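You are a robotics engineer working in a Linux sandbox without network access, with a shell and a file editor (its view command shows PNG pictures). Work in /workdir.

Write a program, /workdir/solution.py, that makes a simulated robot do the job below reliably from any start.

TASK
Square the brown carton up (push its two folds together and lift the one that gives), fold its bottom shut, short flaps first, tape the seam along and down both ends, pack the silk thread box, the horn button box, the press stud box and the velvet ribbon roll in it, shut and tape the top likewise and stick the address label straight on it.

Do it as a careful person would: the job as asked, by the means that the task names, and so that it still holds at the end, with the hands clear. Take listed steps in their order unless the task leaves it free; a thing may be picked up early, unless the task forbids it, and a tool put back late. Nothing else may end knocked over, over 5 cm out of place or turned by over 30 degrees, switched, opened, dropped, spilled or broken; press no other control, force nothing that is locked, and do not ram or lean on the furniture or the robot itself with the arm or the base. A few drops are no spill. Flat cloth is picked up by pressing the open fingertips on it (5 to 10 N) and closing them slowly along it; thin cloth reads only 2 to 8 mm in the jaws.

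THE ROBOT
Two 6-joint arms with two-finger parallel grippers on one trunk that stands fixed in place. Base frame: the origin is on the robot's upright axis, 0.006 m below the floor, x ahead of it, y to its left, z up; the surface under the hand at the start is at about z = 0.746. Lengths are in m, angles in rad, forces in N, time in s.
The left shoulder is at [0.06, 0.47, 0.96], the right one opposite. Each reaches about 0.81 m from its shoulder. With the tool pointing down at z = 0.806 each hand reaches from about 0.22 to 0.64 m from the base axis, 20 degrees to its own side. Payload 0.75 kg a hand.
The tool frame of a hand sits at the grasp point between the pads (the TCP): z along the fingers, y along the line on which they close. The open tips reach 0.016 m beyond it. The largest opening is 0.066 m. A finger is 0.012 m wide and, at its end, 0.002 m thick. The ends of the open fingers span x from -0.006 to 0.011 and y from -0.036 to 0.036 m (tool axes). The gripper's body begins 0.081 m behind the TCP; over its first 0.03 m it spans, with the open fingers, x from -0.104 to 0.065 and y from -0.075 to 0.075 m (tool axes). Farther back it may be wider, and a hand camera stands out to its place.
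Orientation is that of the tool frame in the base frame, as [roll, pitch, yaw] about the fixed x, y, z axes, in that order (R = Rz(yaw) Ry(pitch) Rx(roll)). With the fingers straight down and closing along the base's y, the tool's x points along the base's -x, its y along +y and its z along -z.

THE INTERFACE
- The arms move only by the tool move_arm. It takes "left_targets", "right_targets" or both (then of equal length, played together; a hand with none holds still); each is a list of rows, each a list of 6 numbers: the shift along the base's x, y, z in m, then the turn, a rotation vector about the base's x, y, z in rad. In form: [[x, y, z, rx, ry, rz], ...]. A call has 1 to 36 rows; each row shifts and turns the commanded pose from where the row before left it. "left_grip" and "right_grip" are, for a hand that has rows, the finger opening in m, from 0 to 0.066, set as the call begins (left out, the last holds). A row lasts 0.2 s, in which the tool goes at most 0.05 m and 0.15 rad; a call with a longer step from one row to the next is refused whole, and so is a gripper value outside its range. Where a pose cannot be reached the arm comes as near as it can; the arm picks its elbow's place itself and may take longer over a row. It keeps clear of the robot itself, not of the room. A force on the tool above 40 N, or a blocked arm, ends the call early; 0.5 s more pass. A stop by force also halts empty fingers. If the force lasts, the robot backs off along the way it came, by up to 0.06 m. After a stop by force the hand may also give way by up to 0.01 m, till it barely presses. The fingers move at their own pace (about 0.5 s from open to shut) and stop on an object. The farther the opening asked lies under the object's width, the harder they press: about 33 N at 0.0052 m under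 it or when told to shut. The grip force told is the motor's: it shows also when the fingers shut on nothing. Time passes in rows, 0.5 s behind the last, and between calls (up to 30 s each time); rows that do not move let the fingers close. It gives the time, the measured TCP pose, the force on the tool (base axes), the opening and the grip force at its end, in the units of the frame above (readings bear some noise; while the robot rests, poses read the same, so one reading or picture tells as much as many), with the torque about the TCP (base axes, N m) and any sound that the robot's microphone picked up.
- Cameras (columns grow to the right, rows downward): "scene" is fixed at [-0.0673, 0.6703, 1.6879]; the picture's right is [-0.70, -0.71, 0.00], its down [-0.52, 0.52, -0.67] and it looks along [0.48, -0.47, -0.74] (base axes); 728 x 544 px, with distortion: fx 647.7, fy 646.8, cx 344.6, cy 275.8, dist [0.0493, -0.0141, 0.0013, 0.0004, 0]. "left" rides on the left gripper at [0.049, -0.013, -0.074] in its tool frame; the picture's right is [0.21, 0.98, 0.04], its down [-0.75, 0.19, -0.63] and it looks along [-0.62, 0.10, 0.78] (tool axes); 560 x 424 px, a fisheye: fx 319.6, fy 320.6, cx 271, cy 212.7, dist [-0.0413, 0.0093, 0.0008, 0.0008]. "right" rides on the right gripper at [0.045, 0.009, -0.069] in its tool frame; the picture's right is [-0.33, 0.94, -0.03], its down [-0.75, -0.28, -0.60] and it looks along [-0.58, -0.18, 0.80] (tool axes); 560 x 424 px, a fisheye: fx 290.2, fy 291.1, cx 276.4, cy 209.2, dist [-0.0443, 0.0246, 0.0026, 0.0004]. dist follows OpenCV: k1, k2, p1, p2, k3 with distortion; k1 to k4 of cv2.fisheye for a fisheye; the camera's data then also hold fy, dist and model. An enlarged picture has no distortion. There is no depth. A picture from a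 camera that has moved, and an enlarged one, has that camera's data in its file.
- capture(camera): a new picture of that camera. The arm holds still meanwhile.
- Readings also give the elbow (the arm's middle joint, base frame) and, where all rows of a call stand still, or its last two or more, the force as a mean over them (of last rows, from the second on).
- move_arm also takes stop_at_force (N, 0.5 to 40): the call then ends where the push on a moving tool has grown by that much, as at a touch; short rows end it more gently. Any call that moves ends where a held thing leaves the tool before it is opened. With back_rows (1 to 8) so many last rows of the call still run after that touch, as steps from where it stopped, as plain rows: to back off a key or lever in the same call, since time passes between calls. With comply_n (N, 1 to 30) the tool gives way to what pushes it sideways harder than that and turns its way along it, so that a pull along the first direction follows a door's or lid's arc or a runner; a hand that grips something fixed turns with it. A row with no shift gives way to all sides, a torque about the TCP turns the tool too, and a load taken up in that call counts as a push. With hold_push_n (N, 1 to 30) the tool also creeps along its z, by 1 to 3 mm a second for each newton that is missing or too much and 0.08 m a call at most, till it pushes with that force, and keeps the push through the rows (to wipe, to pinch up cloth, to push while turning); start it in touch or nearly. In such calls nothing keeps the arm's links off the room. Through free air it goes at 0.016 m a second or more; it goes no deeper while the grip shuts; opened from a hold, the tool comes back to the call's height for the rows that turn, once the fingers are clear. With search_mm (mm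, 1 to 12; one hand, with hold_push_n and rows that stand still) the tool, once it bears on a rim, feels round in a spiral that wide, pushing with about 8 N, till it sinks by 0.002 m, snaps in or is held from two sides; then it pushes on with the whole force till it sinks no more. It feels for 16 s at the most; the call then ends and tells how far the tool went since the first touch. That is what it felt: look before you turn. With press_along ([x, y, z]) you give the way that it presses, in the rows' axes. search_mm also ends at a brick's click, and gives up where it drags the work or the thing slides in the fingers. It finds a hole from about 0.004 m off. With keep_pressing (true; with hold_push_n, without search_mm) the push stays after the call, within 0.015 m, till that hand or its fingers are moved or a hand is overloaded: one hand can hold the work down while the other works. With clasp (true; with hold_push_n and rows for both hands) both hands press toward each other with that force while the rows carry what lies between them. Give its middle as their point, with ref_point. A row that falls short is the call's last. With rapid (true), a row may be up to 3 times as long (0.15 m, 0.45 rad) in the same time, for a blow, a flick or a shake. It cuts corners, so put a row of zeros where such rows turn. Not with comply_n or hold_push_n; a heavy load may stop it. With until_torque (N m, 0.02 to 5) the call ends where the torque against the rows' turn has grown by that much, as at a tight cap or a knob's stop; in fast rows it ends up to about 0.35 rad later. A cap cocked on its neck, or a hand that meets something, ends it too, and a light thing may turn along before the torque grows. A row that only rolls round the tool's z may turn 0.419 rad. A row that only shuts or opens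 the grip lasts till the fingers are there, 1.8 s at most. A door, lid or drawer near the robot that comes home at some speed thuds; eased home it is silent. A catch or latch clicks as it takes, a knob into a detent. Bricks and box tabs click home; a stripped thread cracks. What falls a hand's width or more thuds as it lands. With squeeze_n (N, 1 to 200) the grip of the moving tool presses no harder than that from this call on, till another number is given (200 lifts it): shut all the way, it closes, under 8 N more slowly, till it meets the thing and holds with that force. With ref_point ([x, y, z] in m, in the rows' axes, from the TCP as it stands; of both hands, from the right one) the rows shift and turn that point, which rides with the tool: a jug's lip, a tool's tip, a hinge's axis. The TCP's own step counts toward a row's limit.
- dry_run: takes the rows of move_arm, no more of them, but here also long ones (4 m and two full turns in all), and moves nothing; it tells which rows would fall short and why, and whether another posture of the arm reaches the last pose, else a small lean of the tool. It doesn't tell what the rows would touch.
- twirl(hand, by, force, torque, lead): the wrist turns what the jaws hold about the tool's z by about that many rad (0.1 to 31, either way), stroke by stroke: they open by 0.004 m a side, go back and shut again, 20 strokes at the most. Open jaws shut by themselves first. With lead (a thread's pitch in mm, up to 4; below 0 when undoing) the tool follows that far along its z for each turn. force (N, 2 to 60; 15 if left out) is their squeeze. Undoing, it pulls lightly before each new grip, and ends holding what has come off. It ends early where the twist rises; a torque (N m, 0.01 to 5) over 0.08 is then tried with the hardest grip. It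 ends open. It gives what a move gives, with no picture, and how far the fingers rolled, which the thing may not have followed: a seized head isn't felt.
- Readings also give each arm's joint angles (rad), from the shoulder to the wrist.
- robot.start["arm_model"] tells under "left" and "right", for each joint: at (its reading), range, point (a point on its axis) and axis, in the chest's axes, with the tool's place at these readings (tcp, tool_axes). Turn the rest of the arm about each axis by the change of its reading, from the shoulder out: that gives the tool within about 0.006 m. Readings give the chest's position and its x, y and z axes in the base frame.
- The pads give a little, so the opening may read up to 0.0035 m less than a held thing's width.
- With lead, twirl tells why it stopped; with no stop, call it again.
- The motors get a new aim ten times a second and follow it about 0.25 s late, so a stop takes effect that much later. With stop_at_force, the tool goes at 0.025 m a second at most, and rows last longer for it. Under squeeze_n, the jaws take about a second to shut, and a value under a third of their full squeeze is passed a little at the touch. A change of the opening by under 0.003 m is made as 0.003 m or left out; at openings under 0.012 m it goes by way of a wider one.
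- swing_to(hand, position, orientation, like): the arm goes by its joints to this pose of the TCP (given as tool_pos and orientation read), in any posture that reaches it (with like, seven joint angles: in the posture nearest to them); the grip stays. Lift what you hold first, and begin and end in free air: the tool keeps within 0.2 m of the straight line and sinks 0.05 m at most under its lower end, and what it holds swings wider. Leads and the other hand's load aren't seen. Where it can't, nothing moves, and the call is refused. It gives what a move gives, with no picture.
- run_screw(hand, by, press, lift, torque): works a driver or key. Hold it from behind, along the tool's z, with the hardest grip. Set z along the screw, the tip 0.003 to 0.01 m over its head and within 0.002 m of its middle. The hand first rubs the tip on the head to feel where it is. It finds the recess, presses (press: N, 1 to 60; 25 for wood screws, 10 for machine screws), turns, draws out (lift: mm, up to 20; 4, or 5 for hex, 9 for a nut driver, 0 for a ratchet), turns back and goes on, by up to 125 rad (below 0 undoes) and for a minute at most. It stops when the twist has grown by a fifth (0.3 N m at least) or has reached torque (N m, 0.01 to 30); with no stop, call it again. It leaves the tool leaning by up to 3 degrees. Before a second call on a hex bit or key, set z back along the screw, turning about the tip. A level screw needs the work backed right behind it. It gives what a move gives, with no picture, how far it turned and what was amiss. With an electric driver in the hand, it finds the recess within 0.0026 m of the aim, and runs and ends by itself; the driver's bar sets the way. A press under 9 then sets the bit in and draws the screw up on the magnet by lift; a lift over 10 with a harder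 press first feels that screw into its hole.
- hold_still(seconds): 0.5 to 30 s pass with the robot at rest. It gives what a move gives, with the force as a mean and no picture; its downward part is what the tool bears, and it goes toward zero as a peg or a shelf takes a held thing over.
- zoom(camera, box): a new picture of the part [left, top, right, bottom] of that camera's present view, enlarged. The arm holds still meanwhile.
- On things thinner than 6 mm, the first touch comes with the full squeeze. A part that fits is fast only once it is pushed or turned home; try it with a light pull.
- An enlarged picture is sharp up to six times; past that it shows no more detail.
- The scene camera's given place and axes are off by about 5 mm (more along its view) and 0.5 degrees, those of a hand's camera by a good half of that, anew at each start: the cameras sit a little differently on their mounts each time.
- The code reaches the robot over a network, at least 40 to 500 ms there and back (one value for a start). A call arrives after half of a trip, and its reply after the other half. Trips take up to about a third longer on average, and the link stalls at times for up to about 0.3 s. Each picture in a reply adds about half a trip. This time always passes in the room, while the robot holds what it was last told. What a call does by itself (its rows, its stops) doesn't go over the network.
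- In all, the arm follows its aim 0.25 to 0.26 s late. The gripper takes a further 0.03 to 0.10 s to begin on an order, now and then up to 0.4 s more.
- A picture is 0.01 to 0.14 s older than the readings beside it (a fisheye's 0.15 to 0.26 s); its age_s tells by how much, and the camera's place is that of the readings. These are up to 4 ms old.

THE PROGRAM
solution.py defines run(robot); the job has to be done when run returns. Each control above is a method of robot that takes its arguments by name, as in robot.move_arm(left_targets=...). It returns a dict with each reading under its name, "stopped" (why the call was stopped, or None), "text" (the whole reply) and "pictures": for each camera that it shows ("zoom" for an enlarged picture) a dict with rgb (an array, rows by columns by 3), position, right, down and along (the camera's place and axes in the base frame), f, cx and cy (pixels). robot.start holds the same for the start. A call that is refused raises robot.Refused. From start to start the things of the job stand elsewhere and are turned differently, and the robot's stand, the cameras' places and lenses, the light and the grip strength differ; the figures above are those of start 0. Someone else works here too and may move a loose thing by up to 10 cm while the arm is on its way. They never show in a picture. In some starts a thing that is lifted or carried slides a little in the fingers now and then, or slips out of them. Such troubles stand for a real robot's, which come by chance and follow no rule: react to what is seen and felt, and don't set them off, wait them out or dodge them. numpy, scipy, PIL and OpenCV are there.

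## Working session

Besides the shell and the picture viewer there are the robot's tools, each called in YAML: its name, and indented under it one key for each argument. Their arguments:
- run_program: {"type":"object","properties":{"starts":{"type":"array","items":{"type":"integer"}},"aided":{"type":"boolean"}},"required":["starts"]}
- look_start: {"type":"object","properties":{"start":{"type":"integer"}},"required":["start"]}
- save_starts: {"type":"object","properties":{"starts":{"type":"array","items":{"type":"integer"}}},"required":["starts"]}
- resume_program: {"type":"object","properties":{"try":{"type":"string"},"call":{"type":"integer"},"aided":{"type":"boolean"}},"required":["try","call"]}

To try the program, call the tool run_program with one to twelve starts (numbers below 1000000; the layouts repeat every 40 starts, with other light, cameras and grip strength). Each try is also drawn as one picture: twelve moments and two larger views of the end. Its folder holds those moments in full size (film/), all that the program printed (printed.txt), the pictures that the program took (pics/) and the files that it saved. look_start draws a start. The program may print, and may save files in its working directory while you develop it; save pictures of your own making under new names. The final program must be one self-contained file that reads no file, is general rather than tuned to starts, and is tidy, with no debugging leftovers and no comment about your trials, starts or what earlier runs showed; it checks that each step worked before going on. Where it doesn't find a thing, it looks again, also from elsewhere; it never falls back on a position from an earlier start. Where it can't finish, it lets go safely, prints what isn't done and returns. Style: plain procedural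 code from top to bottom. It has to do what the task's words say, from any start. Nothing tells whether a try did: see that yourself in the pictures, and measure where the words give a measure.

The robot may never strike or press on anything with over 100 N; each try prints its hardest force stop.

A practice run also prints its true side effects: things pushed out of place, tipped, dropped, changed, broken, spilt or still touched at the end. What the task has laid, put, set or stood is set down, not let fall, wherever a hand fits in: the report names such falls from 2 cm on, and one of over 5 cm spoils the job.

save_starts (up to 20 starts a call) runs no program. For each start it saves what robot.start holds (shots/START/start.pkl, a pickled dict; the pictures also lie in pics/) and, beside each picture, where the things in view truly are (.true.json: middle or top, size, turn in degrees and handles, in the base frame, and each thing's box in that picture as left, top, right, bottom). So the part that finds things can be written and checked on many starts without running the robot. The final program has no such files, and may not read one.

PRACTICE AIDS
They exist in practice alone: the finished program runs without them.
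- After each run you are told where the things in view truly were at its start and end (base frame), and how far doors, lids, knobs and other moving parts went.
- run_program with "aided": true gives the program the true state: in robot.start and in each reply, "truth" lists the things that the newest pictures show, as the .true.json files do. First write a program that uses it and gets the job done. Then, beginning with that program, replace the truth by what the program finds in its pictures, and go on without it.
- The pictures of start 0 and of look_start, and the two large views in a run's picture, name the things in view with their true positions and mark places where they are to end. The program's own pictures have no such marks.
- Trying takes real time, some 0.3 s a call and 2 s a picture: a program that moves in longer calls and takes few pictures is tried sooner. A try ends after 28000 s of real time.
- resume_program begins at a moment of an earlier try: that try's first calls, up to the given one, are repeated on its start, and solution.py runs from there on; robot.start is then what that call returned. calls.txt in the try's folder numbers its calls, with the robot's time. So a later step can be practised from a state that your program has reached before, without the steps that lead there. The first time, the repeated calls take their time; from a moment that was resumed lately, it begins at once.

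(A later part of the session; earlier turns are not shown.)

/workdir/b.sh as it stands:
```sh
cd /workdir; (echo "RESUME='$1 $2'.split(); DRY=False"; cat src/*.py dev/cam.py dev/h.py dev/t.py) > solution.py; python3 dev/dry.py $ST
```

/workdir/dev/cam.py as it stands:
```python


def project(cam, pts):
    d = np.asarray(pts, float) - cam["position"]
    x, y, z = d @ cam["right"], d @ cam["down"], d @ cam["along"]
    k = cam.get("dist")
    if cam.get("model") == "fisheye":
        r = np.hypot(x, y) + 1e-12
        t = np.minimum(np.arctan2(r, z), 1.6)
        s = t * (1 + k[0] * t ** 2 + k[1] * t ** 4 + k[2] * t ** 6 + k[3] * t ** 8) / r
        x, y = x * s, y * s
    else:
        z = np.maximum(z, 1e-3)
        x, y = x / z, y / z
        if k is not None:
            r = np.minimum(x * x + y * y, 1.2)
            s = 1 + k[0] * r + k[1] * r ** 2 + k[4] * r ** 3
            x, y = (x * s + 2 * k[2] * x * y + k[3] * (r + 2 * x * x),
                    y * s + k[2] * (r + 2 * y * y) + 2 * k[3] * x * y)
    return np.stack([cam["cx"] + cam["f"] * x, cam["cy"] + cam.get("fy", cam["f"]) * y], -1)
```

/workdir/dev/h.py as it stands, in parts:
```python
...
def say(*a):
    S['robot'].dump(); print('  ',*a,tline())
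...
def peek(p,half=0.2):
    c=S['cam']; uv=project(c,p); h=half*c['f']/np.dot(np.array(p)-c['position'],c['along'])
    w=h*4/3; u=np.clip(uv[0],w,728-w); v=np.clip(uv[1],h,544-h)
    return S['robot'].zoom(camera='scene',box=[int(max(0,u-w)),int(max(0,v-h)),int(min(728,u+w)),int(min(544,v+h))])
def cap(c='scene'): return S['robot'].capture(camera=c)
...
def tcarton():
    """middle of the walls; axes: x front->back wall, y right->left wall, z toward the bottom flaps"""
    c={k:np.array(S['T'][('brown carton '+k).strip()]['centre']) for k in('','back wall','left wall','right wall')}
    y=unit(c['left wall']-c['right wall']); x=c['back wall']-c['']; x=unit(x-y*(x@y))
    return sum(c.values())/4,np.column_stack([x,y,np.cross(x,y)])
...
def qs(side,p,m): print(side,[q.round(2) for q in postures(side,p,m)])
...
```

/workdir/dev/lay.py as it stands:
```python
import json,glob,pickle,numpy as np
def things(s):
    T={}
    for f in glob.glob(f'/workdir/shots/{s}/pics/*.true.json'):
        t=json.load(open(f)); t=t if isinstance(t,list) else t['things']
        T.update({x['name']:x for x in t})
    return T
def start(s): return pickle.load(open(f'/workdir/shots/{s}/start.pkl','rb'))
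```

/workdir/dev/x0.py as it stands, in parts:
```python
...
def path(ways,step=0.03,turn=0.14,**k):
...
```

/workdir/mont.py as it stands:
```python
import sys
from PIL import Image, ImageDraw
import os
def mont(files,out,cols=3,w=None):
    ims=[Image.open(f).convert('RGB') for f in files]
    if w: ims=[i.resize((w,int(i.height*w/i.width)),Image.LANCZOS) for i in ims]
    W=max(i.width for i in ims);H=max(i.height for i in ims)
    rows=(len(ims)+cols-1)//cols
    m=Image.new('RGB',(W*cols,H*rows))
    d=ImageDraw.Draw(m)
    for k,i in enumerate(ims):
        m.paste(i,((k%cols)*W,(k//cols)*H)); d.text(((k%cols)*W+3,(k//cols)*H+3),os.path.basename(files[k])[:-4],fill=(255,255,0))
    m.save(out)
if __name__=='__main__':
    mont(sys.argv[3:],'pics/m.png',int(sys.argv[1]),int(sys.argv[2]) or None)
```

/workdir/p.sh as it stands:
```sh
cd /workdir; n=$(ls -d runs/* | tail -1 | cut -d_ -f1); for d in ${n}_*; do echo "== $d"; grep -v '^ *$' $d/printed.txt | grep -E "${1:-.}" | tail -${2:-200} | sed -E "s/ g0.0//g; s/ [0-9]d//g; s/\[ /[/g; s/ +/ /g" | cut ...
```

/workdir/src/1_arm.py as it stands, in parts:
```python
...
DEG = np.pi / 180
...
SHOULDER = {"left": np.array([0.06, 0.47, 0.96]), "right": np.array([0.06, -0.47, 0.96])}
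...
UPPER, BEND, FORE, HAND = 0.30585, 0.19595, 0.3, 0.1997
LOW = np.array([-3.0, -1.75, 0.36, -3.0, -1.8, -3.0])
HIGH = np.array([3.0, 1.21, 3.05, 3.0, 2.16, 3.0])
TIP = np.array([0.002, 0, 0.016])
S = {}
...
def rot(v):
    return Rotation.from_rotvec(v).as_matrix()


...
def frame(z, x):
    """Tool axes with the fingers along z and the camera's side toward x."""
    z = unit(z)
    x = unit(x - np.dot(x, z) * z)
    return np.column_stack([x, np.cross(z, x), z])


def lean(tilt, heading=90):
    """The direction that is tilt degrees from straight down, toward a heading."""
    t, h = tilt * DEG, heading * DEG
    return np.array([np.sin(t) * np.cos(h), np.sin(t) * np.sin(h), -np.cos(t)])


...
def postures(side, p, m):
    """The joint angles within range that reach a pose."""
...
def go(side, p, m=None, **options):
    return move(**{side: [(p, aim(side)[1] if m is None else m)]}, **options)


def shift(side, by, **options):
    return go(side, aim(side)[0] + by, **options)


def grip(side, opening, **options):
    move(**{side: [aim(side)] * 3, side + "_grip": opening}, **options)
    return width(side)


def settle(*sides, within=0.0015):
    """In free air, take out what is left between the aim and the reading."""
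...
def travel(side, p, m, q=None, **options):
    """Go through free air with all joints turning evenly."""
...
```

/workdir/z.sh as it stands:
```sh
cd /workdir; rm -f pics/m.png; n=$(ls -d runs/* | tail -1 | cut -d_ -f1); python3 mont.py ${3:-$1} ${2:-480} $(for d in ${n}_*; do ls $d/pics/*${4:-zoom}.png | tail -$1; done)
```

run_program:
  starts: [9]
  aided: true

```text
start 9: the program ran to its end; ended at 65 s after 43 calls; force stops 2, the hardest at 47 N; side effects: none; picture: runs/056_start9/film.png
truly, at the start (base frame, m): brown carton middle [0.449, -0.078, 0.745], turned -93.0 degrees; silk thread box middle [0.343, 0.147, 0.76], turned -145.0 degrees; brown carton inside top [0.405, -0.076, 0.821], turned -93.0 degrees; horn button box middle [0.376, 0.245, 0.759], turned 87.0 degrees; press stud box middle [0.566, 0.259, 0.757], turned 161.0 degrees; velvet ribbon roll middle [0.427, 0.128, 0.757], turned 50.0 degrees; address label middle [0.535, 0.143, 0.818], turned -93.0 degrees; label feeder middle [0.561, 0.142, 0.78], turned -93.0 degrees; brown carton front bottom flap middle [0.361, -0.074, 0.745], turned to 0.0 degrees (shut 90.0, open 0.0); brown carton left bottom flap middle [0.366, -0.044, 0.751], turned to 0.0 degrees (shut 90.0, open 0.0); brown carton back bottom flap middle [0.353, -0.223, 0.754], turned to 0.0 degrees (shut 90.0, open 0.0); brown carton left wall middle [0.451, -0.048, 0.751], turned to 2.0 degrees (shut 90.0, open 0.0); brown carton right bottom flap middle [0.356, -0.254, 0.747], turned to -0.0 degrees (shut 90.0, open 0.0); black project board middle [0.441, -0.153, 0.737], turned -93.0 degrees; brown carton back wall middle [0.442, -0.228, 0.754], turned to 178.0 degrees (shut 90.0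, open 0.0); brown carton right wall middle [0.44, -0.258, 0.747], turned to 2.0 degrees (shut 90.0, open 0.0)
truly, at the end (base frame, m): brown carton middle [0.449, -0.078, 0.745], turned -93.0 degrees; silk thread box middle [0.343, 0.147, 0.76], turned -145.0 degrees; brown carton inside top [0.405, -0.076, 0.821], turned -93.0 degrees; horn button box middle [0.376, 0.245, 0.759], turned 87.0 degrees; press stud box middle [0.567, 0.259, 0.757], turned 161.0 degrees; velvet ribbon roll middle [0.427, 0.128, 0.757], turned 50.0 degrees; address label middle [0.535, 0.143, 0.818], turned -93.0 degrees; label feeder middle [0.561, 0.142, 0.78], turned -93.0 degrees; red tape gun middle [0.452, -0.471, 0.772], turned 5.0 degrees; brown carton right top flap middle [0.525, -0.262, 0.747], turned to -0.0 degrees (shut 90.0, open 0.0); brown carton back top flap middle [0.531, -0.232, 0.754], turned to 0.0 degrees (shut 90.0, open 0.0); brown carton back wall middle [0.442, -0.228, 0.754], turned to 178.0 degrees (shut 90.0, open 0.0); brown carton back bottom flap middle [0.353, -0.223, 0.754], turned to 0.0 degrees (shut 90.0, open 0.0); black project board middle [0.441, -0.153, 0.737], turned -93.0 degrees; brown carton left wall middle [0.451, -0.048, 0.751], turned to 2.0 degrees (shut 90.0, open 0.0); brown carton front top flap middle [0.538, -0.083, 0.745], turned to 0.0 degrees (shut 90.0, open 0.0)
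truly, parts that move: brown carton front bottom flap turns from 90 (shut) to 0 (open) degrees: 0 at the start, 0 to 0 on the way, 0 at the end; brown carton left bottom flap turns from 90 (shut) to 0 (open) degrees: 0 at the start, 0 to 0 on the way, 0 at the end; brown carton back bottom flap turns from 90 (shut) to 0 (open) degrees: 0 at the start, 0 to 0 on the way, 0 at the end; brown carton left wall turns from 90 (shut) to 0 (open) degrees: 2 at the start, 2 to 2 on the way, 2 at the end; brown carton right bottom flap turns from 90 (shut) to 0 (open) degrees: -0 at the start, -0 to -0 on the way, -0 at the end; brown carton back wall turns from 90 (shut) to 0 (open) degrees: 178 at the start, 178 to 178 on the way, 178 at the end; brown carton right wall turns from 90 (shut) to 0 (open) degrees: 2 at the start, 2 to 2 on the way, 2 at the end; brown carton left top flap turns from 90 (shut) to 0 (open) degrees: 0 at the start, 0 to 0 on the way, 0 at the end
```

```bash
cd /workdir && sh p.sh
```

```text
== runs/056_start9
1 L[415 263 982] e[0 0 -1] F[0 0 2] g65.9 | W2.0 c[449,-78,745] y-93 t0 
l -5 [-0.5 -0.8 5.1] [-1. -4. 1. 2. -2. -1.] [1.3, -0.9, 3.2] [0.1, 0.18, 0.04]
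l 4 [-0.4 -0.7 -0. ] [-1. 5. -1. 2. -9. -1.] [-5.5, 3.7, 11.2] [0.12, 0.26, 0.01]
l 10 [0.5 -1.1 -0.3] [-1. 17. -4. 2. -16. -1.] [-8.9, 6.0, 17.0] [0.17, 0.26, 0.03]
l 16 [2.9 -2.5 -0.5] [-1. 28. -6. 2. -20. -1.] [-11.3, 6.4, 25.3] [0.18, 0.31, -0.01]
r -5 [1. 0.1 9. ] [ 2. -1. -10. 0. -6. 1.] [-4.3, -1.7, 2.7] [0.01, 0.11, 0.0]
r 4 [0.7 0. -0.2] [ 1. -3. -6. 2. -12. 1.] [-7.9, -1.7, 5.6] [-0.03, 0.28, 0.01]
r 10 [4.8 0.9 -0.5] [ 2. 5. -1. 1. -15. 0.] [-7.1, -1.4, 13.6] [-0.09, 0.34, 0.02]
r 16 [7. 1.8 -0.5] [ 1. 18. -9. -1. -13. 1.] [-11.0, -2.9, 19.5] [-0.08, 0.36, 0.04]
r 22 [10.2 2.4 -0.4] [ 2. 26. -1. -2. -23. 2.] [-13.2, -2.3, 23.0] [-0.13, 0.61, 0.01]
r 28 [12.4 2.9 -0.4] [ 1. 39. -4. -1. -22. 0.] [-15.7, -2.7, 27.3] [-0.14, 0.69, 0.01]
l -5 [-0.1 1.6 4.7] [ 3. 1. -16. 5. -6. -4.] [-5.8, 2.6, 4.2] [0.09, 0.2, 0.04]
l 4 [5.6 -1.7 4.7] [ 2. 15. -8. 20. -13. -21.] [-8.4, 5.5, 14.8] [0.18, 0.29, 0.08]
l 10 [9.8 -4.2 4.7] [ 2. 23. -1. 13. -12. -16.] [-10.4, 6.5, 19.7] [0.24, 0.41, 0.02]
l 16 [12.3 -5.6 4.9] [ 2. 36. -1. 17. -13. -22.] [-12.3, 7.1, 25.2] [0.21, 0.43, 0.03]
l -5 [8.9 -1.6 26.4] [ 1. 43. -14. -6. -9. 13.] [-6.8, 1.6, 3.4] [-0.14, 0.08, -0.18]
l 4 [8. -1.8 17.9] [ 1. 47. -20. -4. -8. 7.] [-4.0, -0.2, 3.7] [-0.11, 0.12, -0.12]
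l 10 [6.8 -1.4 12. ] [ 1. 49. -26. -3. -8. 6.] [-7.7, 1.2, 4.5] [-0.13, 0.04, -0.12]
l 16 [8.4 -1.4 12. ] [-1. 64. -32. 0. -10. 17.] [-11.1, 1.7, 13.3] [1.36, 0.31, 0.54]
l 22 [12.3 -1.1 12.3] [-3. 77. -29. -5. -12. 52.] [-16.7, 4.8, 25.6] [3.11, 0.64, 1.11]
END 43 65
```

```bash
cd /workdir && cat > /tmp/reach.py <<'E'
exec(open('/workdir/src/1_arm.py').read()); D=DEG
import sys
np.set_printoptions(precision=2,suppress=True,linewidth=200)
m0=frame(lean(33,0),X); Gt=m0.T; R=m0.T@np.array([0.177,-0.034,0.013])
def gunat(a,u,phi):
    c,s=np.cos(phi*D),np.sin(phi*D); m=np.column_stack([-c*Z+s*u,-s*Z-c*u,np.cross(Z,u)])@Gt.T
    return a-m@R,m
def margin(p,m):
    q=[v for v in postures('right',p,m) if v[4]>0]
    if not q: return -1
    d=np.linalg.norm(p-m@(Z*HAND+TIP)-SHOULDER['right'])
    return min((q[0]-LOW)[[1,3,4,5]].min(),(HIGH-q[0]).min(),q[0][4]-0.12,(0.604-d)*10)
def ok(c,h,path):
    u=np.array([np.cos(h*D),np.sin(h*D),0])
    return min(margin(*gunat(c+u*s/1000+Z*z/1000,u,phi)) for s,z,phi in path)
A=[(-145,-40,0),(-130,35,0),(0,12,-10),(150,25,-50),(145,-40,-55)]
B=[(-145,-40,0),(-130,35,0),(30,12,-10)]
for zt in(0.93,0.86):
  print('top',zt)
  for cy in(-0.05,-0.1,-0.15,-0.2,-0.25,-0.3,-0.35):
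    o=f'{cy:5.2f}'
    for cx in(0.33,0.37,0.41,0.45,0.49):
        c=np.array([cx,cy,zt]); H=[h for h in range(60,270,5) if ok(c,h,A)>0.05]; HB=[h for h in range(0,180,10) if ok(c,h,B)>0.05 and ok(c,h+180,B)>0.05]
        o+=f' | {cx}: '+(f'{H[0]:3d}-{H[-1]:3d}{"*" if len(H)!=(H[-1]-H[0])//5+1 else " "}' if H else '  none  ')+(f' B{HB[0]}-{HB[-1]}' if HB else '')
    print(o)
E
python3 /tmp/reach.py; for r in 033_start7 034_start9 038_start9 040_start9 042_start9 043_start9 044_start9; do echo "#### $r"; sed -n '/^def main/,$p' runs/$r/solution.py; done
```

```text
top 0.93
-0.05 | 0.33: 140-180  | 0.37: 135-175  | 0.41: 135-165  | 0.45: 135-155  | 0.49: 135-145 
-0.10 | 0.33: 130-190  | 0.37: 130-180  | 0.41: 130-170  | 0.45: 130-160  | 0.49: 130-150 
-0.15 | 0.33: 120-195  | 0.37: 120-185  | 0.41: 120-170  | 0.45: 120-160  | 0.49: 120-155 
-0.20 | 0.33: 110-195  | 0.37: 110-185  | 0.41: 110-175  | 0.45: 110-165  | 0.49: 115-155 
-0.25 | 0.33: 100-185  | 0.37: 100-185  | 0.41: 100-180  | 0.45: 105-165  | 0.49: 105-155 
-0.30 | 0.33:  85-175  | 0.37:  90-175  | 0.41:  90-175  | 0.45:  95-165  | 0.49:  95-155 
-0.35 | 0.33:  75-165  | 0.37:  75-170  | 0.41:  80-170  | 0.45:  85-165  | 0.49:  90-150 
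top 0.86
-0.05 | 0.33: 135-190  | 0.37: 135-180  | 0.41: 135-170  | 0.45: 135-165  | 0.49: 135-155 
-0.10 | 0.33: 130-200  | 0.37: 130-190  | 0.41: 125-175  | 0.45: 125-170  | 0.49: 125-160 
-0.15 | 0.33: 125-190  | 0.37: 120-190  | 0.41: 120-180  | 0.45: 120-170  | 0.49: 120-160 
-0.20 | 0.33: 115-185  | 0.37: 115-180  | 0.41: 115-180  | 0.45: 110-175  | 0.49: 110-165 
-0.25 | 0.33:  95-185  B30-40 | 0.37: 105-175  | 0.41: 105-175  | 0.45: 105-175  | 0.49: 105-165 
-0.30 | 0.33:  80-175  B30-50 | 0.37:  85-170  B20-30 | 0.41:  95-165  | 0.45: 100-165  | 0.49: 100-165 
-0.35 | 0.33:  65-165  B30-40 | 0.37:  70-165  B20-30 | 0.41:  75-160* B10-10 | 0.45:  90-160  | 0.49:  90-160 
#### 033_start7
def main(robot):
    o,C=flat(); v=variant([7,9,10]); x,y=C[:,0],C[:,1]
    mL=C@frame(lean(23,-90),-Y); mR=C@frame(lean(25,90),Y); w=[0,0,0.015][v]
    pl=o+C@[-0.025,0.016,0]; pr=o+C@[-0.025,-0.378,0]
    travel('left',pl+Z*0.1,mL,left_grip=w); travel('right',pr+Z*0.1,mR,right_grip=w)
    move([(pl+Z*0.02,mL)],[(pr+Z*0.02,mR)]); settle(*SIDES)
    move([(pl-Z*0.008,mL)],[(pr-Z*0.008,mR)],step=0.006)
    pl[2],pr[2]=pose('left')[0][2],pose('right')[0][2]; say(pl[2]-o[2],pr[2]-o[2])
    t=np.cross(unit((pl-SHOULDER['left'])*[1,1,0]),Z)
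    for h in(0.006,0.008,0.004,0.010):
        move([(pl-Z*0.003,mL)],[(pr+Z*h,mR)]); settle('right',within=0.0007)
        a,b=pl-y*0.012-Z*0.004,pr+y*0.012+Z*h
        L=lambda f:(a+t*f*0.0009-y*f*0.0001,mL)
        move([L(f) for f in(0,5,10)],[(b+y*f*0.0009,mR) for f in(0,5,10)],step=0.004)
        move([L(f) for f in(15,22)],[(b+y*f*0.0009,mR) for f in(15,22)],step=0.004)
        arc=lambda t:b+0.15*(y*(np.cos(2*D)-np.cos(t*D))+Z*(np.sin(t*D)-np.sin(2*D)))
        fo=lambda t:np.interp(t,[6,12,25,50],[22,16,9,5])
        def lift(ts): move([L(fo(t)) for t in ts],[(arc(t)+y*fo(t)*0.0009,mR) for t in ts],step=0.006)
        lift([3,4,5,6,7]); lift([9,12])
        if wall()>5 or DRY: break
        lift([8,3])
    lift([15,20,25]); lift([30,35,40]); lift([45,50,55,60]); peek(o-y*0.15,0.25)
#### 034_start9
def main(robot):
    c=np.array(S['T']['brown carton']['centre']); C=rot(Z*(S['T']['brown carton']['yaw']+90)*D); x,y=C[:,0],C[:,1]
    mR=aim('right')[1]; d=lambda t:-y*np.cos(t*D)+Z*np.sin(t*D)
    h=aim('right')[0]-y*0.0045-0.15*d(60)
    arc=lambda t,i=0.002:(h+(0.15-i)*d(t)+y*0.003,mR)
    move(right=[arc(65),arc(70)],step=0.006)
    shift('left',y*0.03+Z*0.1)
    for t in (80,100,120): move(right=[arc(t-5),arc(t),arc(t+5),arc(t+10)],step=0.006)
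    move(right=[arc(135),arc(138)],step=0.006); peek(c,0.25)
    for w in (0,10,10,10):
        wait(w); move(right=[arc(t,-0.004) for t in(125,110,95,85,70,60)],step=0.02); say(w,S['reply']['time'])
        if wall()>86: break
        move(right=[arc(t) for t in np.linspace(wall(),138,9)],step=0.008)
    shift('right',Z*0.05-y*0.03)
#### 038_start9
def main(robot):
    sync(); cap()
    c,K=tcarton(); y=K[:,1]; x=np.cross(y,Z); b=tboard()[0][2]
    e=c-x*0.125+Z*0.0733
    z=unit(x-Z*0.15)
    m=frame(z,np.cross(z,Z))
    piv=c+x*0.125-Z*0.075
    def at(t,p=e+x*0.018):
        R=rot(y*t*D); return piv-(x*0.24+y*0.04)*t/90+R@(p-piv),rot(y*t*D*0.85)@m
    if DRY:
        for t in (0,30,60,90): qs('right',*at(t))
    shift('right',Z*0.06)
    travel('right',e-x*0.03+Z*0.1,m,right_grip=0.04)
    go('right',e-x*0.02); settle('right'); go('right',at(0)[0],step=0.01); grip('right',0); peek(c,0.25)
    for t in (30,60,90): move(right=[at(u) for u in np.arange(t-25,t+1,5)],step=0.01); cstate()
    peek(c,0.25)
    grip('right',0.03); shift('right',Z*0.04); cap(); cstate()
#### 040_start9
def main(robot):
    cap(); c,K=tcarton(); x,y=K[:,0],K[:,1]
    M={1:frame(lean(15,60),x),-1:frame(lean(30,-60),x)}
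    def arc(s,t,r=0.05): return (c-s*y*0.1065+Z*0.0465+r*(s*y*np.sin(t*D)+Z*np.cos(t*D))+0.003*(Z*np.sin(t*D)-s*y*np.cos(t*D)),M[s])
    shift('left',Z*0.15)
    travel('right',arc(1,-20)[0]+Z*0.07,M[1],right_grip=0); travel('left',arc(-1,-30)[0]+Z*0.07,M[-1],left_grip=0)
    def sweep(a,b,r=0.05,step=0.01,k=1): 
        ts=np.linspace(a,b,int(abs(b-a)/8)+2); move([arc(-1,min(t,90)*k,0.05) for t in ts],[arc(1,t,r) for t in ts],step=step)
    sweep(-25,-20)
    sweep(-20,30); sweep(30,-10); sweep(-10,60); sweep(60,0); sweep(0,90); peek(c+Z*0.05,0.2); sweep(90,0); wait(10); say('free10')
    for w in(10,30,60):
        sweep(20,90); wait(w); sweep(90,10); say('held',w); wait(10); say('free10')
    wait(30); say('free40')
    sweep(20,130,0.042); sweep(130,20,0.042); wait(10); say('free10')
#### 042_start9
def main(robot):
    cap(); move([(aim('left')[0]+Z*0.08+Y*0.2,aim('left')[1])],[(aim('right')[0]+Z*0.03,aim('right')[1])])
    for s in (1,-1):
        cap(); c,K=tcarton(); x,y=K[:,0],K[:,1]
        m=K@rot(Y*6*D)@rot(X*(-8 if s>0 else 15)*D)@frame(-Z,X)
        h=c-s*y*0.1065+Z*0.0465-x*0.014
        at=lambda d,z:h+s*y*d/1000+Z*z/1000
        go('right',at(35,60),m); go('right',at(35,0),step=0.008); go('right',at(30,-20),step=0.005)
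        go('right',at(24,-30),step=0.005); go('right',at(18,-35),step=0.005); go('right',at(12,-35),step=0.005); wait(10); peek(c+Z*0.05,0.2)
        move(right=[(at(35,0),m),(at(35,60),m)]); wait(5); say()
#### 043_start9
def main(robot):
    cap(); c,K=tcarton(); x,y=K[:,0],K[:,1]
    M={-1:frame(lean(40,90),Y),1:frame(lean(40,-65),-Y)}
    def arc(s,t,r=0.058): return (c-s*x*0.0765+Z*0.0505+r*(s*x*np.sin(t*D)+Z*np.cos(t*D))+0.004*(Z*np.sin(t*D)-s*x*np.cos(t*D)),M[s])
    shift('right',Z*0.06-Y*0.08)
    travel('right',arc(-1,-20)[0]+Z*0.07,M[-1],right_grip=0); travel('left',arc(1,-20)[0]+Z*0.07,M[1],left_grip=0)
    def sweep(a,b,step=0.01,k=1): 
        ts=np.linspace(a,b,int(abs(b-a)/8)+2); r=lambda t:np.interp(t,[20,80],[0.06,0.05]); move([arc(1,t,r(t)) for t in ts],[arc(-1,t,r(t)) for t in ts],step=step)
    sweep(-20,-20)
    for t in (15,30,45,60,75,95):
        sweep(t-15,t)
        if t>30 and ang('front bottom')<t-25 and not DRY: break
    wait(8); peek(c+Z*0.05,0.2); sweep(t,0); peek(c+Z*0.05,0.2)
#### 044_start9
def main(robot):
    cap(); c,K=tcarton(); top=c+Z*0.0525
    move([(aim('left')[0]+Z*0.05+Y*0.2,aim('left')[1])],[(aim('right')[0]+Z*0.05,aim('right')[1])])
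    go('right',top+Z*0.08,K@DOWN,right_grip=0.066); go('right',top+Z*0.018,step=0.008)
    K=rot(Z*28*D); top[:2]=0.41,-0.14; go('right',top+Z*0.018,K@DOWN,step=0.008,turn=0.06); shift('right',Z*0.08); shift('right',-Y*0.2); cap()
    if not DRY: c,K=tcarton(); top=c+Z*0.0525
    x,y=K[:,0],K[:,1]
    mL=K@frame(lean(45,-90),-Y)
    go('left',top+y*0.085+Z*0.07,mL,left_grip=0.05); settle('left'); go('left',top+y*0.085-Z*0.012,step=0.008)
    takegun()
    if not DRY: c,K=tcarton(); x,y=K[:,0],K[:,1]; top=c+Z*0.0525
    at=lambda s,h,phi:gunat(top+y*s/1000+Z*h/1000,y,phi)
    if DRY:
        for a in((-150,-45,40),(-120,12,30),(-50,12,10),(0,12,0),(108,12,-30),(120,-40,-45)): qs('right',*at(*a))
    p,m=at(-170,0,40); travel('right',p,m); cap(); gunfit(); move(right=[at(-135,-45,40)]); settle('right'); peek(top-y*0.1,0.2); gunfit()
```

```bash
cd /workdir && cat >> dev/h.py <<'E'
def lab():
    t=S['T']['address label']; say('label',{k:v for k,v in t.items() if k not in('name','box','size')})
E
cat > dev/t.py <<'E'
def main(robot):
    cap(); lab(); L=np.array([0.535,0.143,0.818]); B=rot(Z*-3*D)
    z=B@lean(68,0); e=L+B@[-0.057,0,0]
    for k in(1,-1): qs('left',e,frame(z,k*np.cross(z,Z)))
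    c,K=tcarton(); K=rot(Z*26*D); top=c+Z*0.0525; z2=K@lean(62,-90)
    for k in(1,-1): qs('left',top,frame(z2,k*np.cross(z2,Z)))
    print(S['left']['q'])
    k=1; m=frame(z,k*np.cross(z,Z)); m2=frame(z2,k*np.cross(z2,Z))
    travel('left',e-z*0.03+Z*0.08,m,left_grip=0.024); go('left',e-z*0.02); settle('left'); cap('left'); go('left',e+B@X*0.014,step=0.006); peek(L,0.12); grip('left',0); lab(); peek(L,0.12)
    for i in range(3): shift('left',Z*0.012-B@X*0.004,step=0.004); cap('left'); lab()
    peek(L,0.12); shift('left',Z*0.06,step=0.006); cap('left'); lab(); peek(L+Z*0.05,0.15)
    shift('left',Z*0.1); p=top+K@[0,0.043,0]
    travel('left',p+Z*0.09,m2); cap('left'); lab(); peek(top,0.15)
    for h in(0.05,0.035,0.02,0.008): go('left',p+Z*h,step=0.005); peek(top,0.13); lab()
    grip('left',0.012); lab(); shift('left',-z2*0.04,step=0.006); lab(); peek(top,0.13)
E
V=1 sh b.sh 054_start9 191 | grep -E "^left|^\[|END|Trou"
```

```text
left [array([-0.96,  0.66,  1.96,  1.97,  0.92,  2.08]), array([-0.96,  0.66,  1.96, -1.17, -0.92, -1.06])]
left [array([-0.97,  0.67,  1.95,  1.96,  0.92, -1.05]), array([-0.97,  0.67,  1.95, -1.18, -0.92,  2.1 ])]
left [array([-1.03,  0.78,  1.16, -0.58,  0.14, -0.95]), array([-1.03,  0.78,  1.16,  2.56, -0.14,  2.19])]
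left [array([-1.04,  0.78,  1.17, -0.55,  0.14,  2.15]), array([-1.04,  0.78,  1.17,  2.59, -0.14, -0.99])]
[-0.8074  0.0356  2.4314 -2.4514  0.6362 -0.437 ]
Trouble: the left hand can't reach [ 0.398 -0.12   0.956]
END 221 608
```

```bash
cd /workdir && sed -i 's/lean(62,-90)/lean(60,-68)/; s/    k=1; m=/    k=-1; m=/' dev/t.py && sh b.sh 054_start9 191
```

```text
END 228 600
```

resume_program:
  try: "054_start9"
  call: 191
  aided: true

```text
start 9: the program ran to its end; ended at 599 s after 36 calls; force stops 0; side effects: swap gun is still touched; picture: runs/057_start9/film.png
truly, at the start (base frame, m): brown carton middle [0.449, -0.078, 0.745], turned -93.0 degrees; silk thread box middle [0.343, 0.147, 0.76], turned -145.0 degrees; brown carton inside top [0.405, -0.076, 0.821], turned -93.0 degrees; horn button box middle [0.376, 0.245, 0.759], turned 87.0 degrees; press stud box middle [0.566, 0.259, 0.757], turned 161.0 degrees; velvet ribbon roll middle [0.427, 0.128, 0.757], turned 50.0 degrees; address label middle [0.535, 0.143, 0.818], turned -93.0 degrees; label feeder middle [0.561, 0.142, 0.78], turned -93.0 degrees; brown carton front bottom flap middle [0.361, -0.074, 0.745], turned to 0.0 degrees (shut 90.0, open 0.0); brown carton left bottom flap middle [0.366, -0.044, 0.751], turned to 0.0 degrees (shut 90.0, open 0.0); brown carton back bottom flap middle [0.353, -0.223, 0.754], turned to 0.0 degrees (shut 90.0, open 0.0); brown carton left wall middle [0.451, -0.048, 0.751], turned to 2.0 degrees (shut 90.0, open 0.0); brown carton right bottom flap middle [0.356, -0.254, 0.747], turned to -0.0 degrees (shut 90.0, open 0.0); black project board middle [0.441, -0.153, 0.737], turned -93.0 degrees; brown carton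 back wall middle [0.442, -0.228, 0.754], turned to 178.0 degrees (shut 90.0, open 0.0); brown carton right wall middle [0.44, -0.258, 0.747], turned to 2.0 degrees (shut 90.0, open 0.0)
truly, at the end (base frame, m): brown carton middle [0.346, -0.189, 0.869], turned -64.0 degrees; silk thread box middle [0.343, 0.147, 0.76], turned -145.0 degrees; brown carton inside top [0.415, -0.156, 0.914], turned -64.0 degrees; horn button box middle [0.376, 0.245, 0.759], turned 87.0 degrees; press stud box middle [0.566, 0.259, 0.757], turned 161.0 degrees; velvet ribbon roll middle [0.427, 0.128, 0.757], turned 50.0 degrees; address label middle [0.535, 0.143, 0.818], turned -93.0 degrees; brown carton left bottom flap middle [0.385, -0.097, 0.916], turned to 90.0 degrees (shut 90.0, open 0.0); red tape gun middle [0.525, -0.428, 1.105], turned 107.0 degrees; brown carton left wall middle [0.369, -0.062, 0.869], turned to 87.8 degrees (shut 90.0, open 0.0); brown carton front bottom flap middle [0.38, -0.173, 0.92], turned to 90.2 degrees (shut 90.0, open 0.0); brown carton back bottom flap middle [0.452, -0.144, 0.92], turned to 90.3 degrees (shut 90.0, open 0.0); brown carton back wall middle [0.487, -0.127, 0.869], turned to 92.2 degrees (shut 90.0, open 0.0); brown carton right bottom flap middle [0.448, -0.219, 0.916], turned to 90.0 degrees (shut 90.0, open 0.0); brown carton left top flap middle [0.369, -0.062, 0.785], turned to 0.0 degrees (shut 90.0, open 0.0); brown carton front top flap middle [0.347, -0.189, 0.781], turned to 0.9 degrees (shut 90.0, open 0.0)
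truly, parts that move: brown carton front bottom flap turns from 90 (shut) to 0 (open) degrees: 0 at the start, 0 to 90.3 on the way, 90.2 at the end; brown carton left bottom flap turns from 90 (shut) to 0 (open) degrees: 0 at the start, 0 to 90 on the way, 90 at the end; brown carton back bottom flap turns from 90 (shut) to 0 (open) degrees: 0 at the start, 0 to 90.3 on the way, 90.3 at the end; brown carton left wall turns from 90 (shut) to 0 (open) degrees: 2 at the start, 2 to 87.8 on the way, 87.8 at the end; brown carton right bottom flap turns from 90 (shut) to 0 (open) degrees: -0 at the start, -0 to 90 on the way, 90 at the end; brown carton back wall turns from 90 (shut) to 0 (open) degrees: 178 at the start, 92.2 to 178 on the way, 92.2 at the end; brown carton right wall turns from 90 (shut) to 0 (open) degrees: 2 at the start, 2 to 87.8 on the way, 87.8 at the end; brown carton back top flap turns from 90 (shut) to 0 (open) degrees: 0.7 at the start, 0.5 to 0.7 on the way, 0.6 at the end
```

```bash
cd /workdir && sh p.sh "label|^[0-9]|rror|rouble" && sh z.sh 10 400 5
```

```text
== runs/057_start9
 label {'centre': [0.535, 0.143, 0.818], 'yaw': -93.0, 'tilt': 0, 'foot_top_z': [0.817, 0.819]} 
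193 L[180 126 843] e[0 0 0] F[3 -4 0] g24.1 stopped in row 17 (left hand): the arm was blocked (arm near the robot's body); the commanded pose is now the measured one REACH left hand out of reach, app
194 L[464 147 830] e[4 0 5] F[-9 3 1] g24.1 
195 L[460 146 826] e[1 -1 1] F[-5 2 1] g24.1 
196 L[458 148 823] e[-1 1 -3] F[7 -3 0] g24.1 
197 L[462 145 830] e[3 -2 5] F[-3 0 -4] g24.1 
199 L[494 145 823] e[2 -1 5] F[-12 4 1] g24.1 
201 L[495 144 823] e[3 -1 5] F[0 1 2] 
 label {'centre': [0.535, 0.143, 0.818], 'yaw': -93.0, 'tilt': 0, 'foot_top_z': [0.817, 0.819]} 
203 L[489 146 833] e[1 1 3] F[13 -5 -4] 
 label {'centre': [0.535, 0.143, 0.818], 'yaw': -93.0, 'tilt': 0, 'foot_top_z': [0.817, 0.819]} 
205 L[485 145 844] e[1 0 2] F[11 -6 -3] 
 label {'centre': [0.535, 0.143, 0.818], 'yaw': -93.0, 'tilt': 0, 'foot_top_z': [0.817, 0.819]} 
207 L[481 146 857] e[1 0 3] F[12 -4 -3] 
 label {'centre': [0.535, 0.143, 0.818], 'yaw': -93.0, 'tilt': 0, 'foot_top_z': [0.817, 0.819]} 
210 L[483 144 918] e[3 -2 4] F[0 0 -4] 
 label {'centre': [0.535, 0.143, 0.818], 'yaw': -93.0, 'tilt': 0, 'foot_top_z': [0.817, 0.819]} 
213 L[481 142 1019] e[1 -4 5] F[-12 7 -4] 
214 L[400 -120 1012] e[2 0 0] F[6 -14 0] 
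 label {'centre': [0.535, 0.143, 0.818], 'yaw': -93.0, 'tilt': 0, 'foot_top_z': [0.817, 0.819]} 
217 L[396 -124 974] e[-2 -4 3] F[0 -1 3] 
 label {'centre': [0.535, 0.143, 0.818], 'yaw': -93.0, 'tilt': 0, 'foot_top_z': [0.817, 0.819]} 
219 L[397 -123 960] e[-1 -4 4] F[-1 -2 3] 
 label {'centre': [0.535, 0.143, 0.818], 'yaw': -93.0, 'tilt': 0, 'foot_top_z': [0.817, 0.819]} 
221 L[397 -124 945] e[-1 -4 4] F[0 -3 3] 
 label {'centre': [0.535, 0.143, 0.818], 'yaw': -93.0, 'tilt': 0, 'foot_top_z': [0.817, 0.819]} 
223 L[397 -122 933] e[-1 -3 4] F[0 -2 3] 
 label {'centre': [0.535, 0.143, 0.818], 'yaw': -93.0, 'tilt': 0, 'foot_top_z': [0.817, 0.819]} 
225 L[397 -122 933] e[-1 -3 4] F[0 -2 2] g11.9 
 label {'centre': [0.535, 0.143, 0.818], 'yaw': -93.0, 'tilt': 0, 'foot_top_z': [0.817, 0.819]} 
226 L[374 -98 951] e[1 -1 1] F[6 -10 -3] g11.9 | W87.8 c[346,-189,869] y-64 t90 BB=90 FB=90 LB=90 RB=90 
 label {'centre': [0.535, 0.143, 0.818], 'yaw': -93.0, 'tilt': 0, 'foot_top_z': [0.817, 0.819]} 
```

View /workdir/pics/m.png

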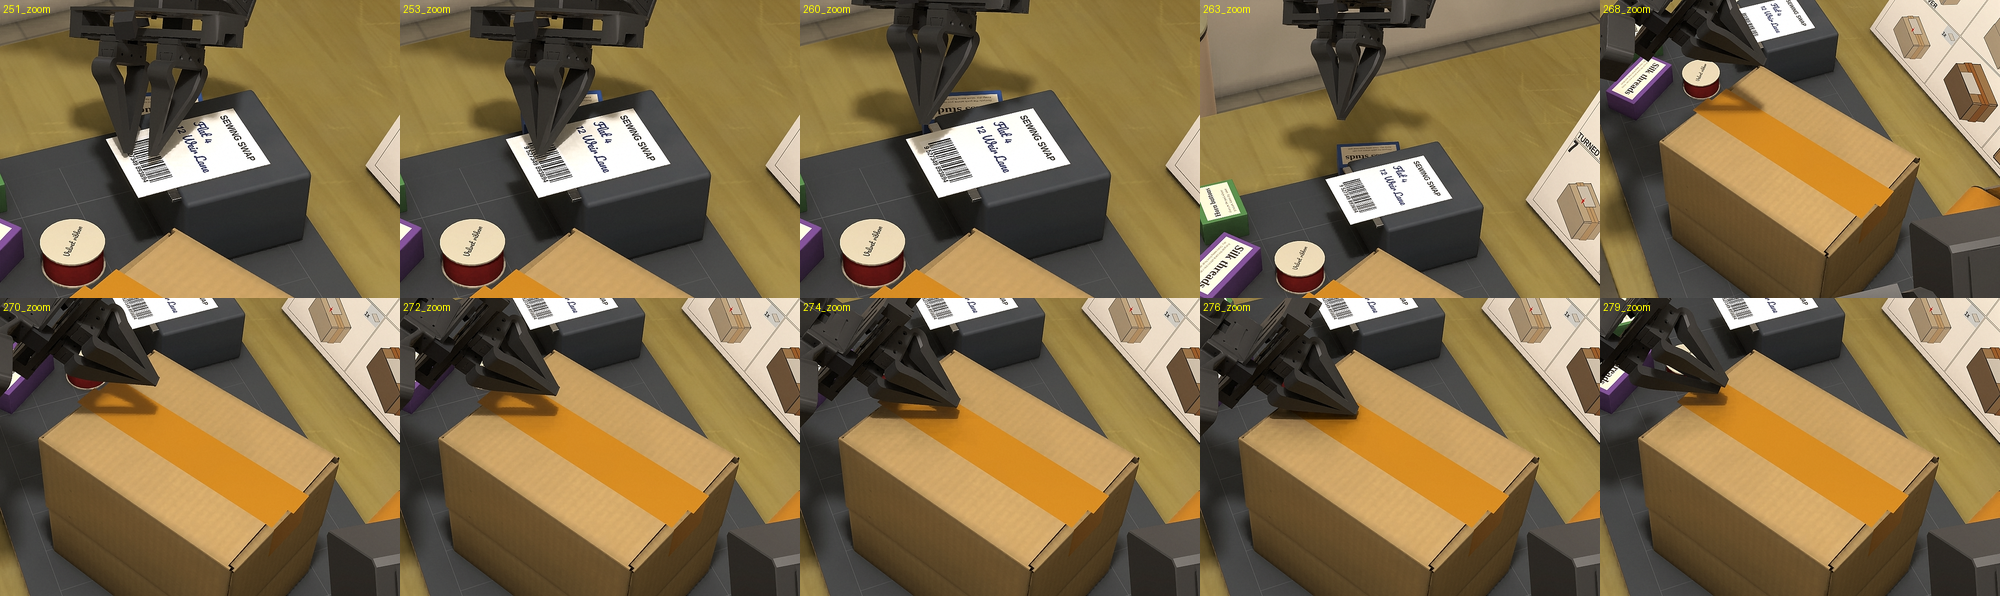

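```bash
cd /workdir && sed -n '/^def hull/,/^def main/p' dev/x0.py | head -50; python3 - <<'E'
import sys; sys.path.insert(0,'dev')
from lay import *
T=things(9)
for k,v in T.items():
    if 'flap' not in k and 'wall' not in k: print(k,{a:b for a,b in v.items() if a not in('name','box')})
for s in range(20):
    r=start(s); c=r['pictures']['scene']; print(s,np.round(r['left_tool_pos'],2),np.round(r['right_tool_pos'],2),'cam',np.round(c['position'],2),round(c['f']),sorted(set(things(s))-set(T)))
E
```

```text
def hull(w):
    f=[]
    for z,x0,x1,y0,y1 in ((16,-4,8,0,2),(0,-8,12,1,9),(-15,-13,17,2,16),(-30,-19,24,4,23),(-45,-24,35,6,27),(-60,-16,26,6,27)):
        for sg in(-1,1): f+=[(x,sg*(y+w*500),z) for x in(x0,x1) for y in(y0,y1)]
    return np.vstack([BODY,np.array(f)/1000])
def boxdist(pts,c,m,half):
    q=np.abs((pts-c)@m)-half
    return np.linalg.norm(np.maximum(q,0),axis=-1)+np.minimum(q.max(-1),0)
def world():
    b=S['T']['black project board']; B=rot(Z*(b['yaw']+90)*D); o=np.array(b['centre'])+Z*0.006; G=B@rot(Z*10*D); g=o+B@[0.007,-0.321,0.029]
    return {'feeder':(o+B@[0.104,0.3,0.037],B,[0.06,0.06,0.038]),'label':(o+B@[0.078,0.3,0.075],B,[0.057,0.038,0.002]),
      'roll':(g+G@[0.035,0.008,0],G,[0.055,0.055,0.029]),'gun':(g+G@[0,-0.03,0],G,[0.153,0.03,0.025]),'board':(o-Z*0.05,B,[0.18,0.43,0.05]),
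      'leaflet':(o+B@[0.295,0.01,0.12],B@rot(Y*30*D),[0.005,0.19,0.15])}
def clear(p,m,w=0.066):
    pts=p+hull(w)@m.T
    return {k:round(1000*boxdist(pts,*v).min()) for k,v in world().items() if boxdist(pts,*v).min()<0.02}
def init(robot):
    begin(robot)
    if 'cam' not in S: S['cam']={k:v for k,v in robot.start['pictures']['scene'].items() if k!='rgb'}
    truth()

def run(robot):
    init(robot)
    try: main(S['robot'])
    finally: S['robot'].dump(); print('END',S['robot'].n); print(' '*3000)
def gunframe():
    b=S['T']['black project board']; B=rot(Z*(b['yaw']+90)*D); o=np.array(b['centre'])+Z*0.006
    return o+B@[0.007,-0.321,0],B@rot(Z*10*D)
def gunm(phi,az=0):
    return rot(Z*az*D)@rot(X*-phi*D)@frame(X,Z)
def like(s,q):
    q=np.array(q)*([-1,1,1,-1,1,-1] if s=='left' else 1); return [float(x) for x in np.insert(q,2,0)]
def gunfit(beta=33):
    """gun axes in the tool frame and roller place, from truth"""
    from scipy.optimize import least_squares
    t=S['T']['red tape gun']; p,m=pose('right'); G0=m@rot(Y*beta*D)@DOWN
    h=np.array(t['handles'][0]) if 'handles' in t else None
    def res(v):
        G=rot(v)@G0; r=[np.arccos(G[2,2])-t['tilt']*D,np.cross(G[:,0],[np.cos(t['yaw']*D),np.sin(t['yaw']*D),0])[2],*(v*0.02)]
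        if h is not None: r+=list((h-t['centre']-G@[-0.094,-0.017,0])/0.095)
        else: r+=list(np.cross(G[:,1],m[:,1])*0.2)
        return r
    s=least_squares(res,np.zeros(3)); G=rot(s.x)@G0; R=t['centre']+G@[0.141,-0.051,0]
    S['Gt']=m.T@G; S['R']=m.T@(R-p)
    print('   gun in tool',np.degrees(rotvec(S['Gt']@DOWN)).round(1),'roller',R.round(3),S['R'].round(3),'axis',G[:,2].round(2),'res',round(s.cost,5))
    return R,G
def gunat(a,phi,az=0):
    m=gunm(phi,az)@DOWN@S['Gt'].T
    return np.array(a)-m@S['R'],m
def lying():
brown carton {'centre': [0.449, -0.078, 0.745], 'size': [0.21, 0.101, 0.004], 'yaw': -93.0, 'tilt': 0, 'foot_top_z': [0.743, 0.746]}
silk thread box {'centre': [0.343, 0.147, 0.76], 'size': [0.09, 0.048, 0.034], 'yaw': -145.0, 'tilt': 0, 'foot_top_z': [0.743, 0.777]}
brown carton inside {'top': [0.405, -0.076, 0.821], 'size': [0.198, 0.138], 'yaw': -93.0}
horn button box {'centre': [0.376, 0.245, 0.759], 'size': [0.064, 0.051, 0.032], 'yaw': 87.0, 'tilt': 0, 'foot_top_z': [0.743, 0.775]}
press stud box {'centre': [0.566, 0.259, 0.757], 'size': [0.074, 0.045, 0.028], 'yaw': 161.0, 'tilt': 0, 'foot_top_z': [0.743, 0.771]}
velvet ribbon roll {'centre': [0.427, 0.128, 0.757], 'size': [0.053, 0.053, 0.028], 'yaw': 50.0, 'tilt': 0, 'foot_top_z': [0.743, 0.771]}
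address label {'centre': [0.535, 0.143, 0.818], 'size': [0.076, 0.114, 0.0], 'yaw': -93.0, 'tilt': 0, 'foot_top_z': [0.817, 0.819]}
label feeder {'centre': [0.561, 0.142, 0.78], 'size': [0.12, 0.118, 0.075], 'yaw': -93.0, 'tilt': 0, 'foot_top_z': [0.743, 0.818]}
black project board {'centre': [0.441, -0.153, 0.737], 'size': [0.86, 0.36, 0.012], 'yaw': -93.0, 'tilt': 0, 'foot_top_z': [0.731, 0.743]}
0 [0.37 0.66 0.96] [ 0.39 -0.32  1.07] cam [-0.07  0.67  1.69] 648 ['brown carton back top flap', 'brown carton front top flap', 'red tape gun']
1 [0.31 0.17 1.05] [ 0.34 -0.11  0.99] cam [ 0.2  -0.72  1.35] 615 ['brown carton left top flap']
2 [0.32 0.16 1.08] [ 0.34 -0.11  1.03] cam [ 0.1  -0.75  1.85] 725 ['brown carton front top flap', 'brown carton left top flap']
3 [0.27 0.11 1.08] [ 0.32 -0.15  1.06] cam [0.33 0.66 1.41] 626 ['brown carton back top flap', 'brown carton front top flap', 'brown carton left top flap']
4 [0.35 0.07 0.97] [ 0.35 -0.22  1.07] cam [ 0.23 -0.77  1.49] 651 []
5 [0.4  0.34 1.  ] [ 0.29 -0.04  1.04] cam [ 0.45 -0.6   1.48] 588 ['brown carton left top flap']
6 [0.31 0.17 1.07] [ 0.33 -0.13  1.04] cam [ 0.35 -0.68  1.45] 594 ['brown carton back top flap', 'brown carton right top flap']
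7 [0.32 0.15 1.02] [ 0.34 -0.11  1.  ] cam [ 0.1  -1.07  1.52] 762 ['brown carton left top flap']
8 [0.34 0.1  1.02] [ 0.37 -0.19  1.  ] cam [ 0.38 -0.66  1.59] 658 []
9 [0.42 0.26 1.  ] [ 0.33 -0.12  1.04] cam [ 0.17 -0.58  1.51] 533 []
10 [0.31 0.17 1.05] [ 0.33 -0.13  1.04] cam [ 0.26 -0.74  1.38] 623 ['brown carton left top flap']
11 [0.38 0.64 0.97] [ 0.4  -0.29  1.04] cam [-0.2   0.66  2.11] 762 ['brown carton back top flap', 'brown carton front top flap', 'brown carton left top flap']
12 [0.27 0.11 1.08] [ 0.27 -0.1   1.06] cam [0.28 0.9  1.68] 747 ['brown carton back top flap', 'brown carton front top flap', 'brown carton left top flap']
13 [0.35 0.01 0.97] [ 0.37 -0.41  1.02] cam [0.56 0.42 1.47] 670 ['brown carton back top flap', 'brown carton front top flap', 'brown carton left top flap']
14 [0.39 0.63 0.94] [ 0.4  -0.4   1.05] cam [ 0.1  -0.46  1.76] 623 ['brown carton back top flap', 'brown carton front top flap', 'brown carton left top flap', 'red tape gun']
15 [0.37 0.2  1.01] [ 0.33 -0.13  1.04] cam [0.51 0.71 1.43] 661 ['brown carton back top flap', 'brown carton left top flap']
16 [0.32 0.15 1.03] [ 0.26 -0.12  1.08] cam [0.4  0.7  1.33] 633 ['brown carton front top flap', 'brown carton left top flap']
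17 [0.43 0.3  1.01] [ 0.28 -0.06  1.05] cam [-0.02  0.37  1.57] 591 ['brown carton front top flap', 'brown carton left top flap']
18 [0.27 0.11 1.08] [ 0.38 -0.18  1.  ] cam [0.12 0.84 1.65] 762 ['brown carton back top flap', 'brown carton front top flap', 'brown carton left top flap']
19 [0.39 0.23 1.03] [ 0.28 -0.07  1.05] cam [ 0.28 -0.65  1.38] 606 ['brown carton left top flap']
```

```bash
cd /workdir && python3 mont.py 4 500 $(for s in 1 2 3 4 5 6 7 8 10 11 13 14; do ls shots/$s/pics/*scene.png; done)
```

```text
(no output)
```

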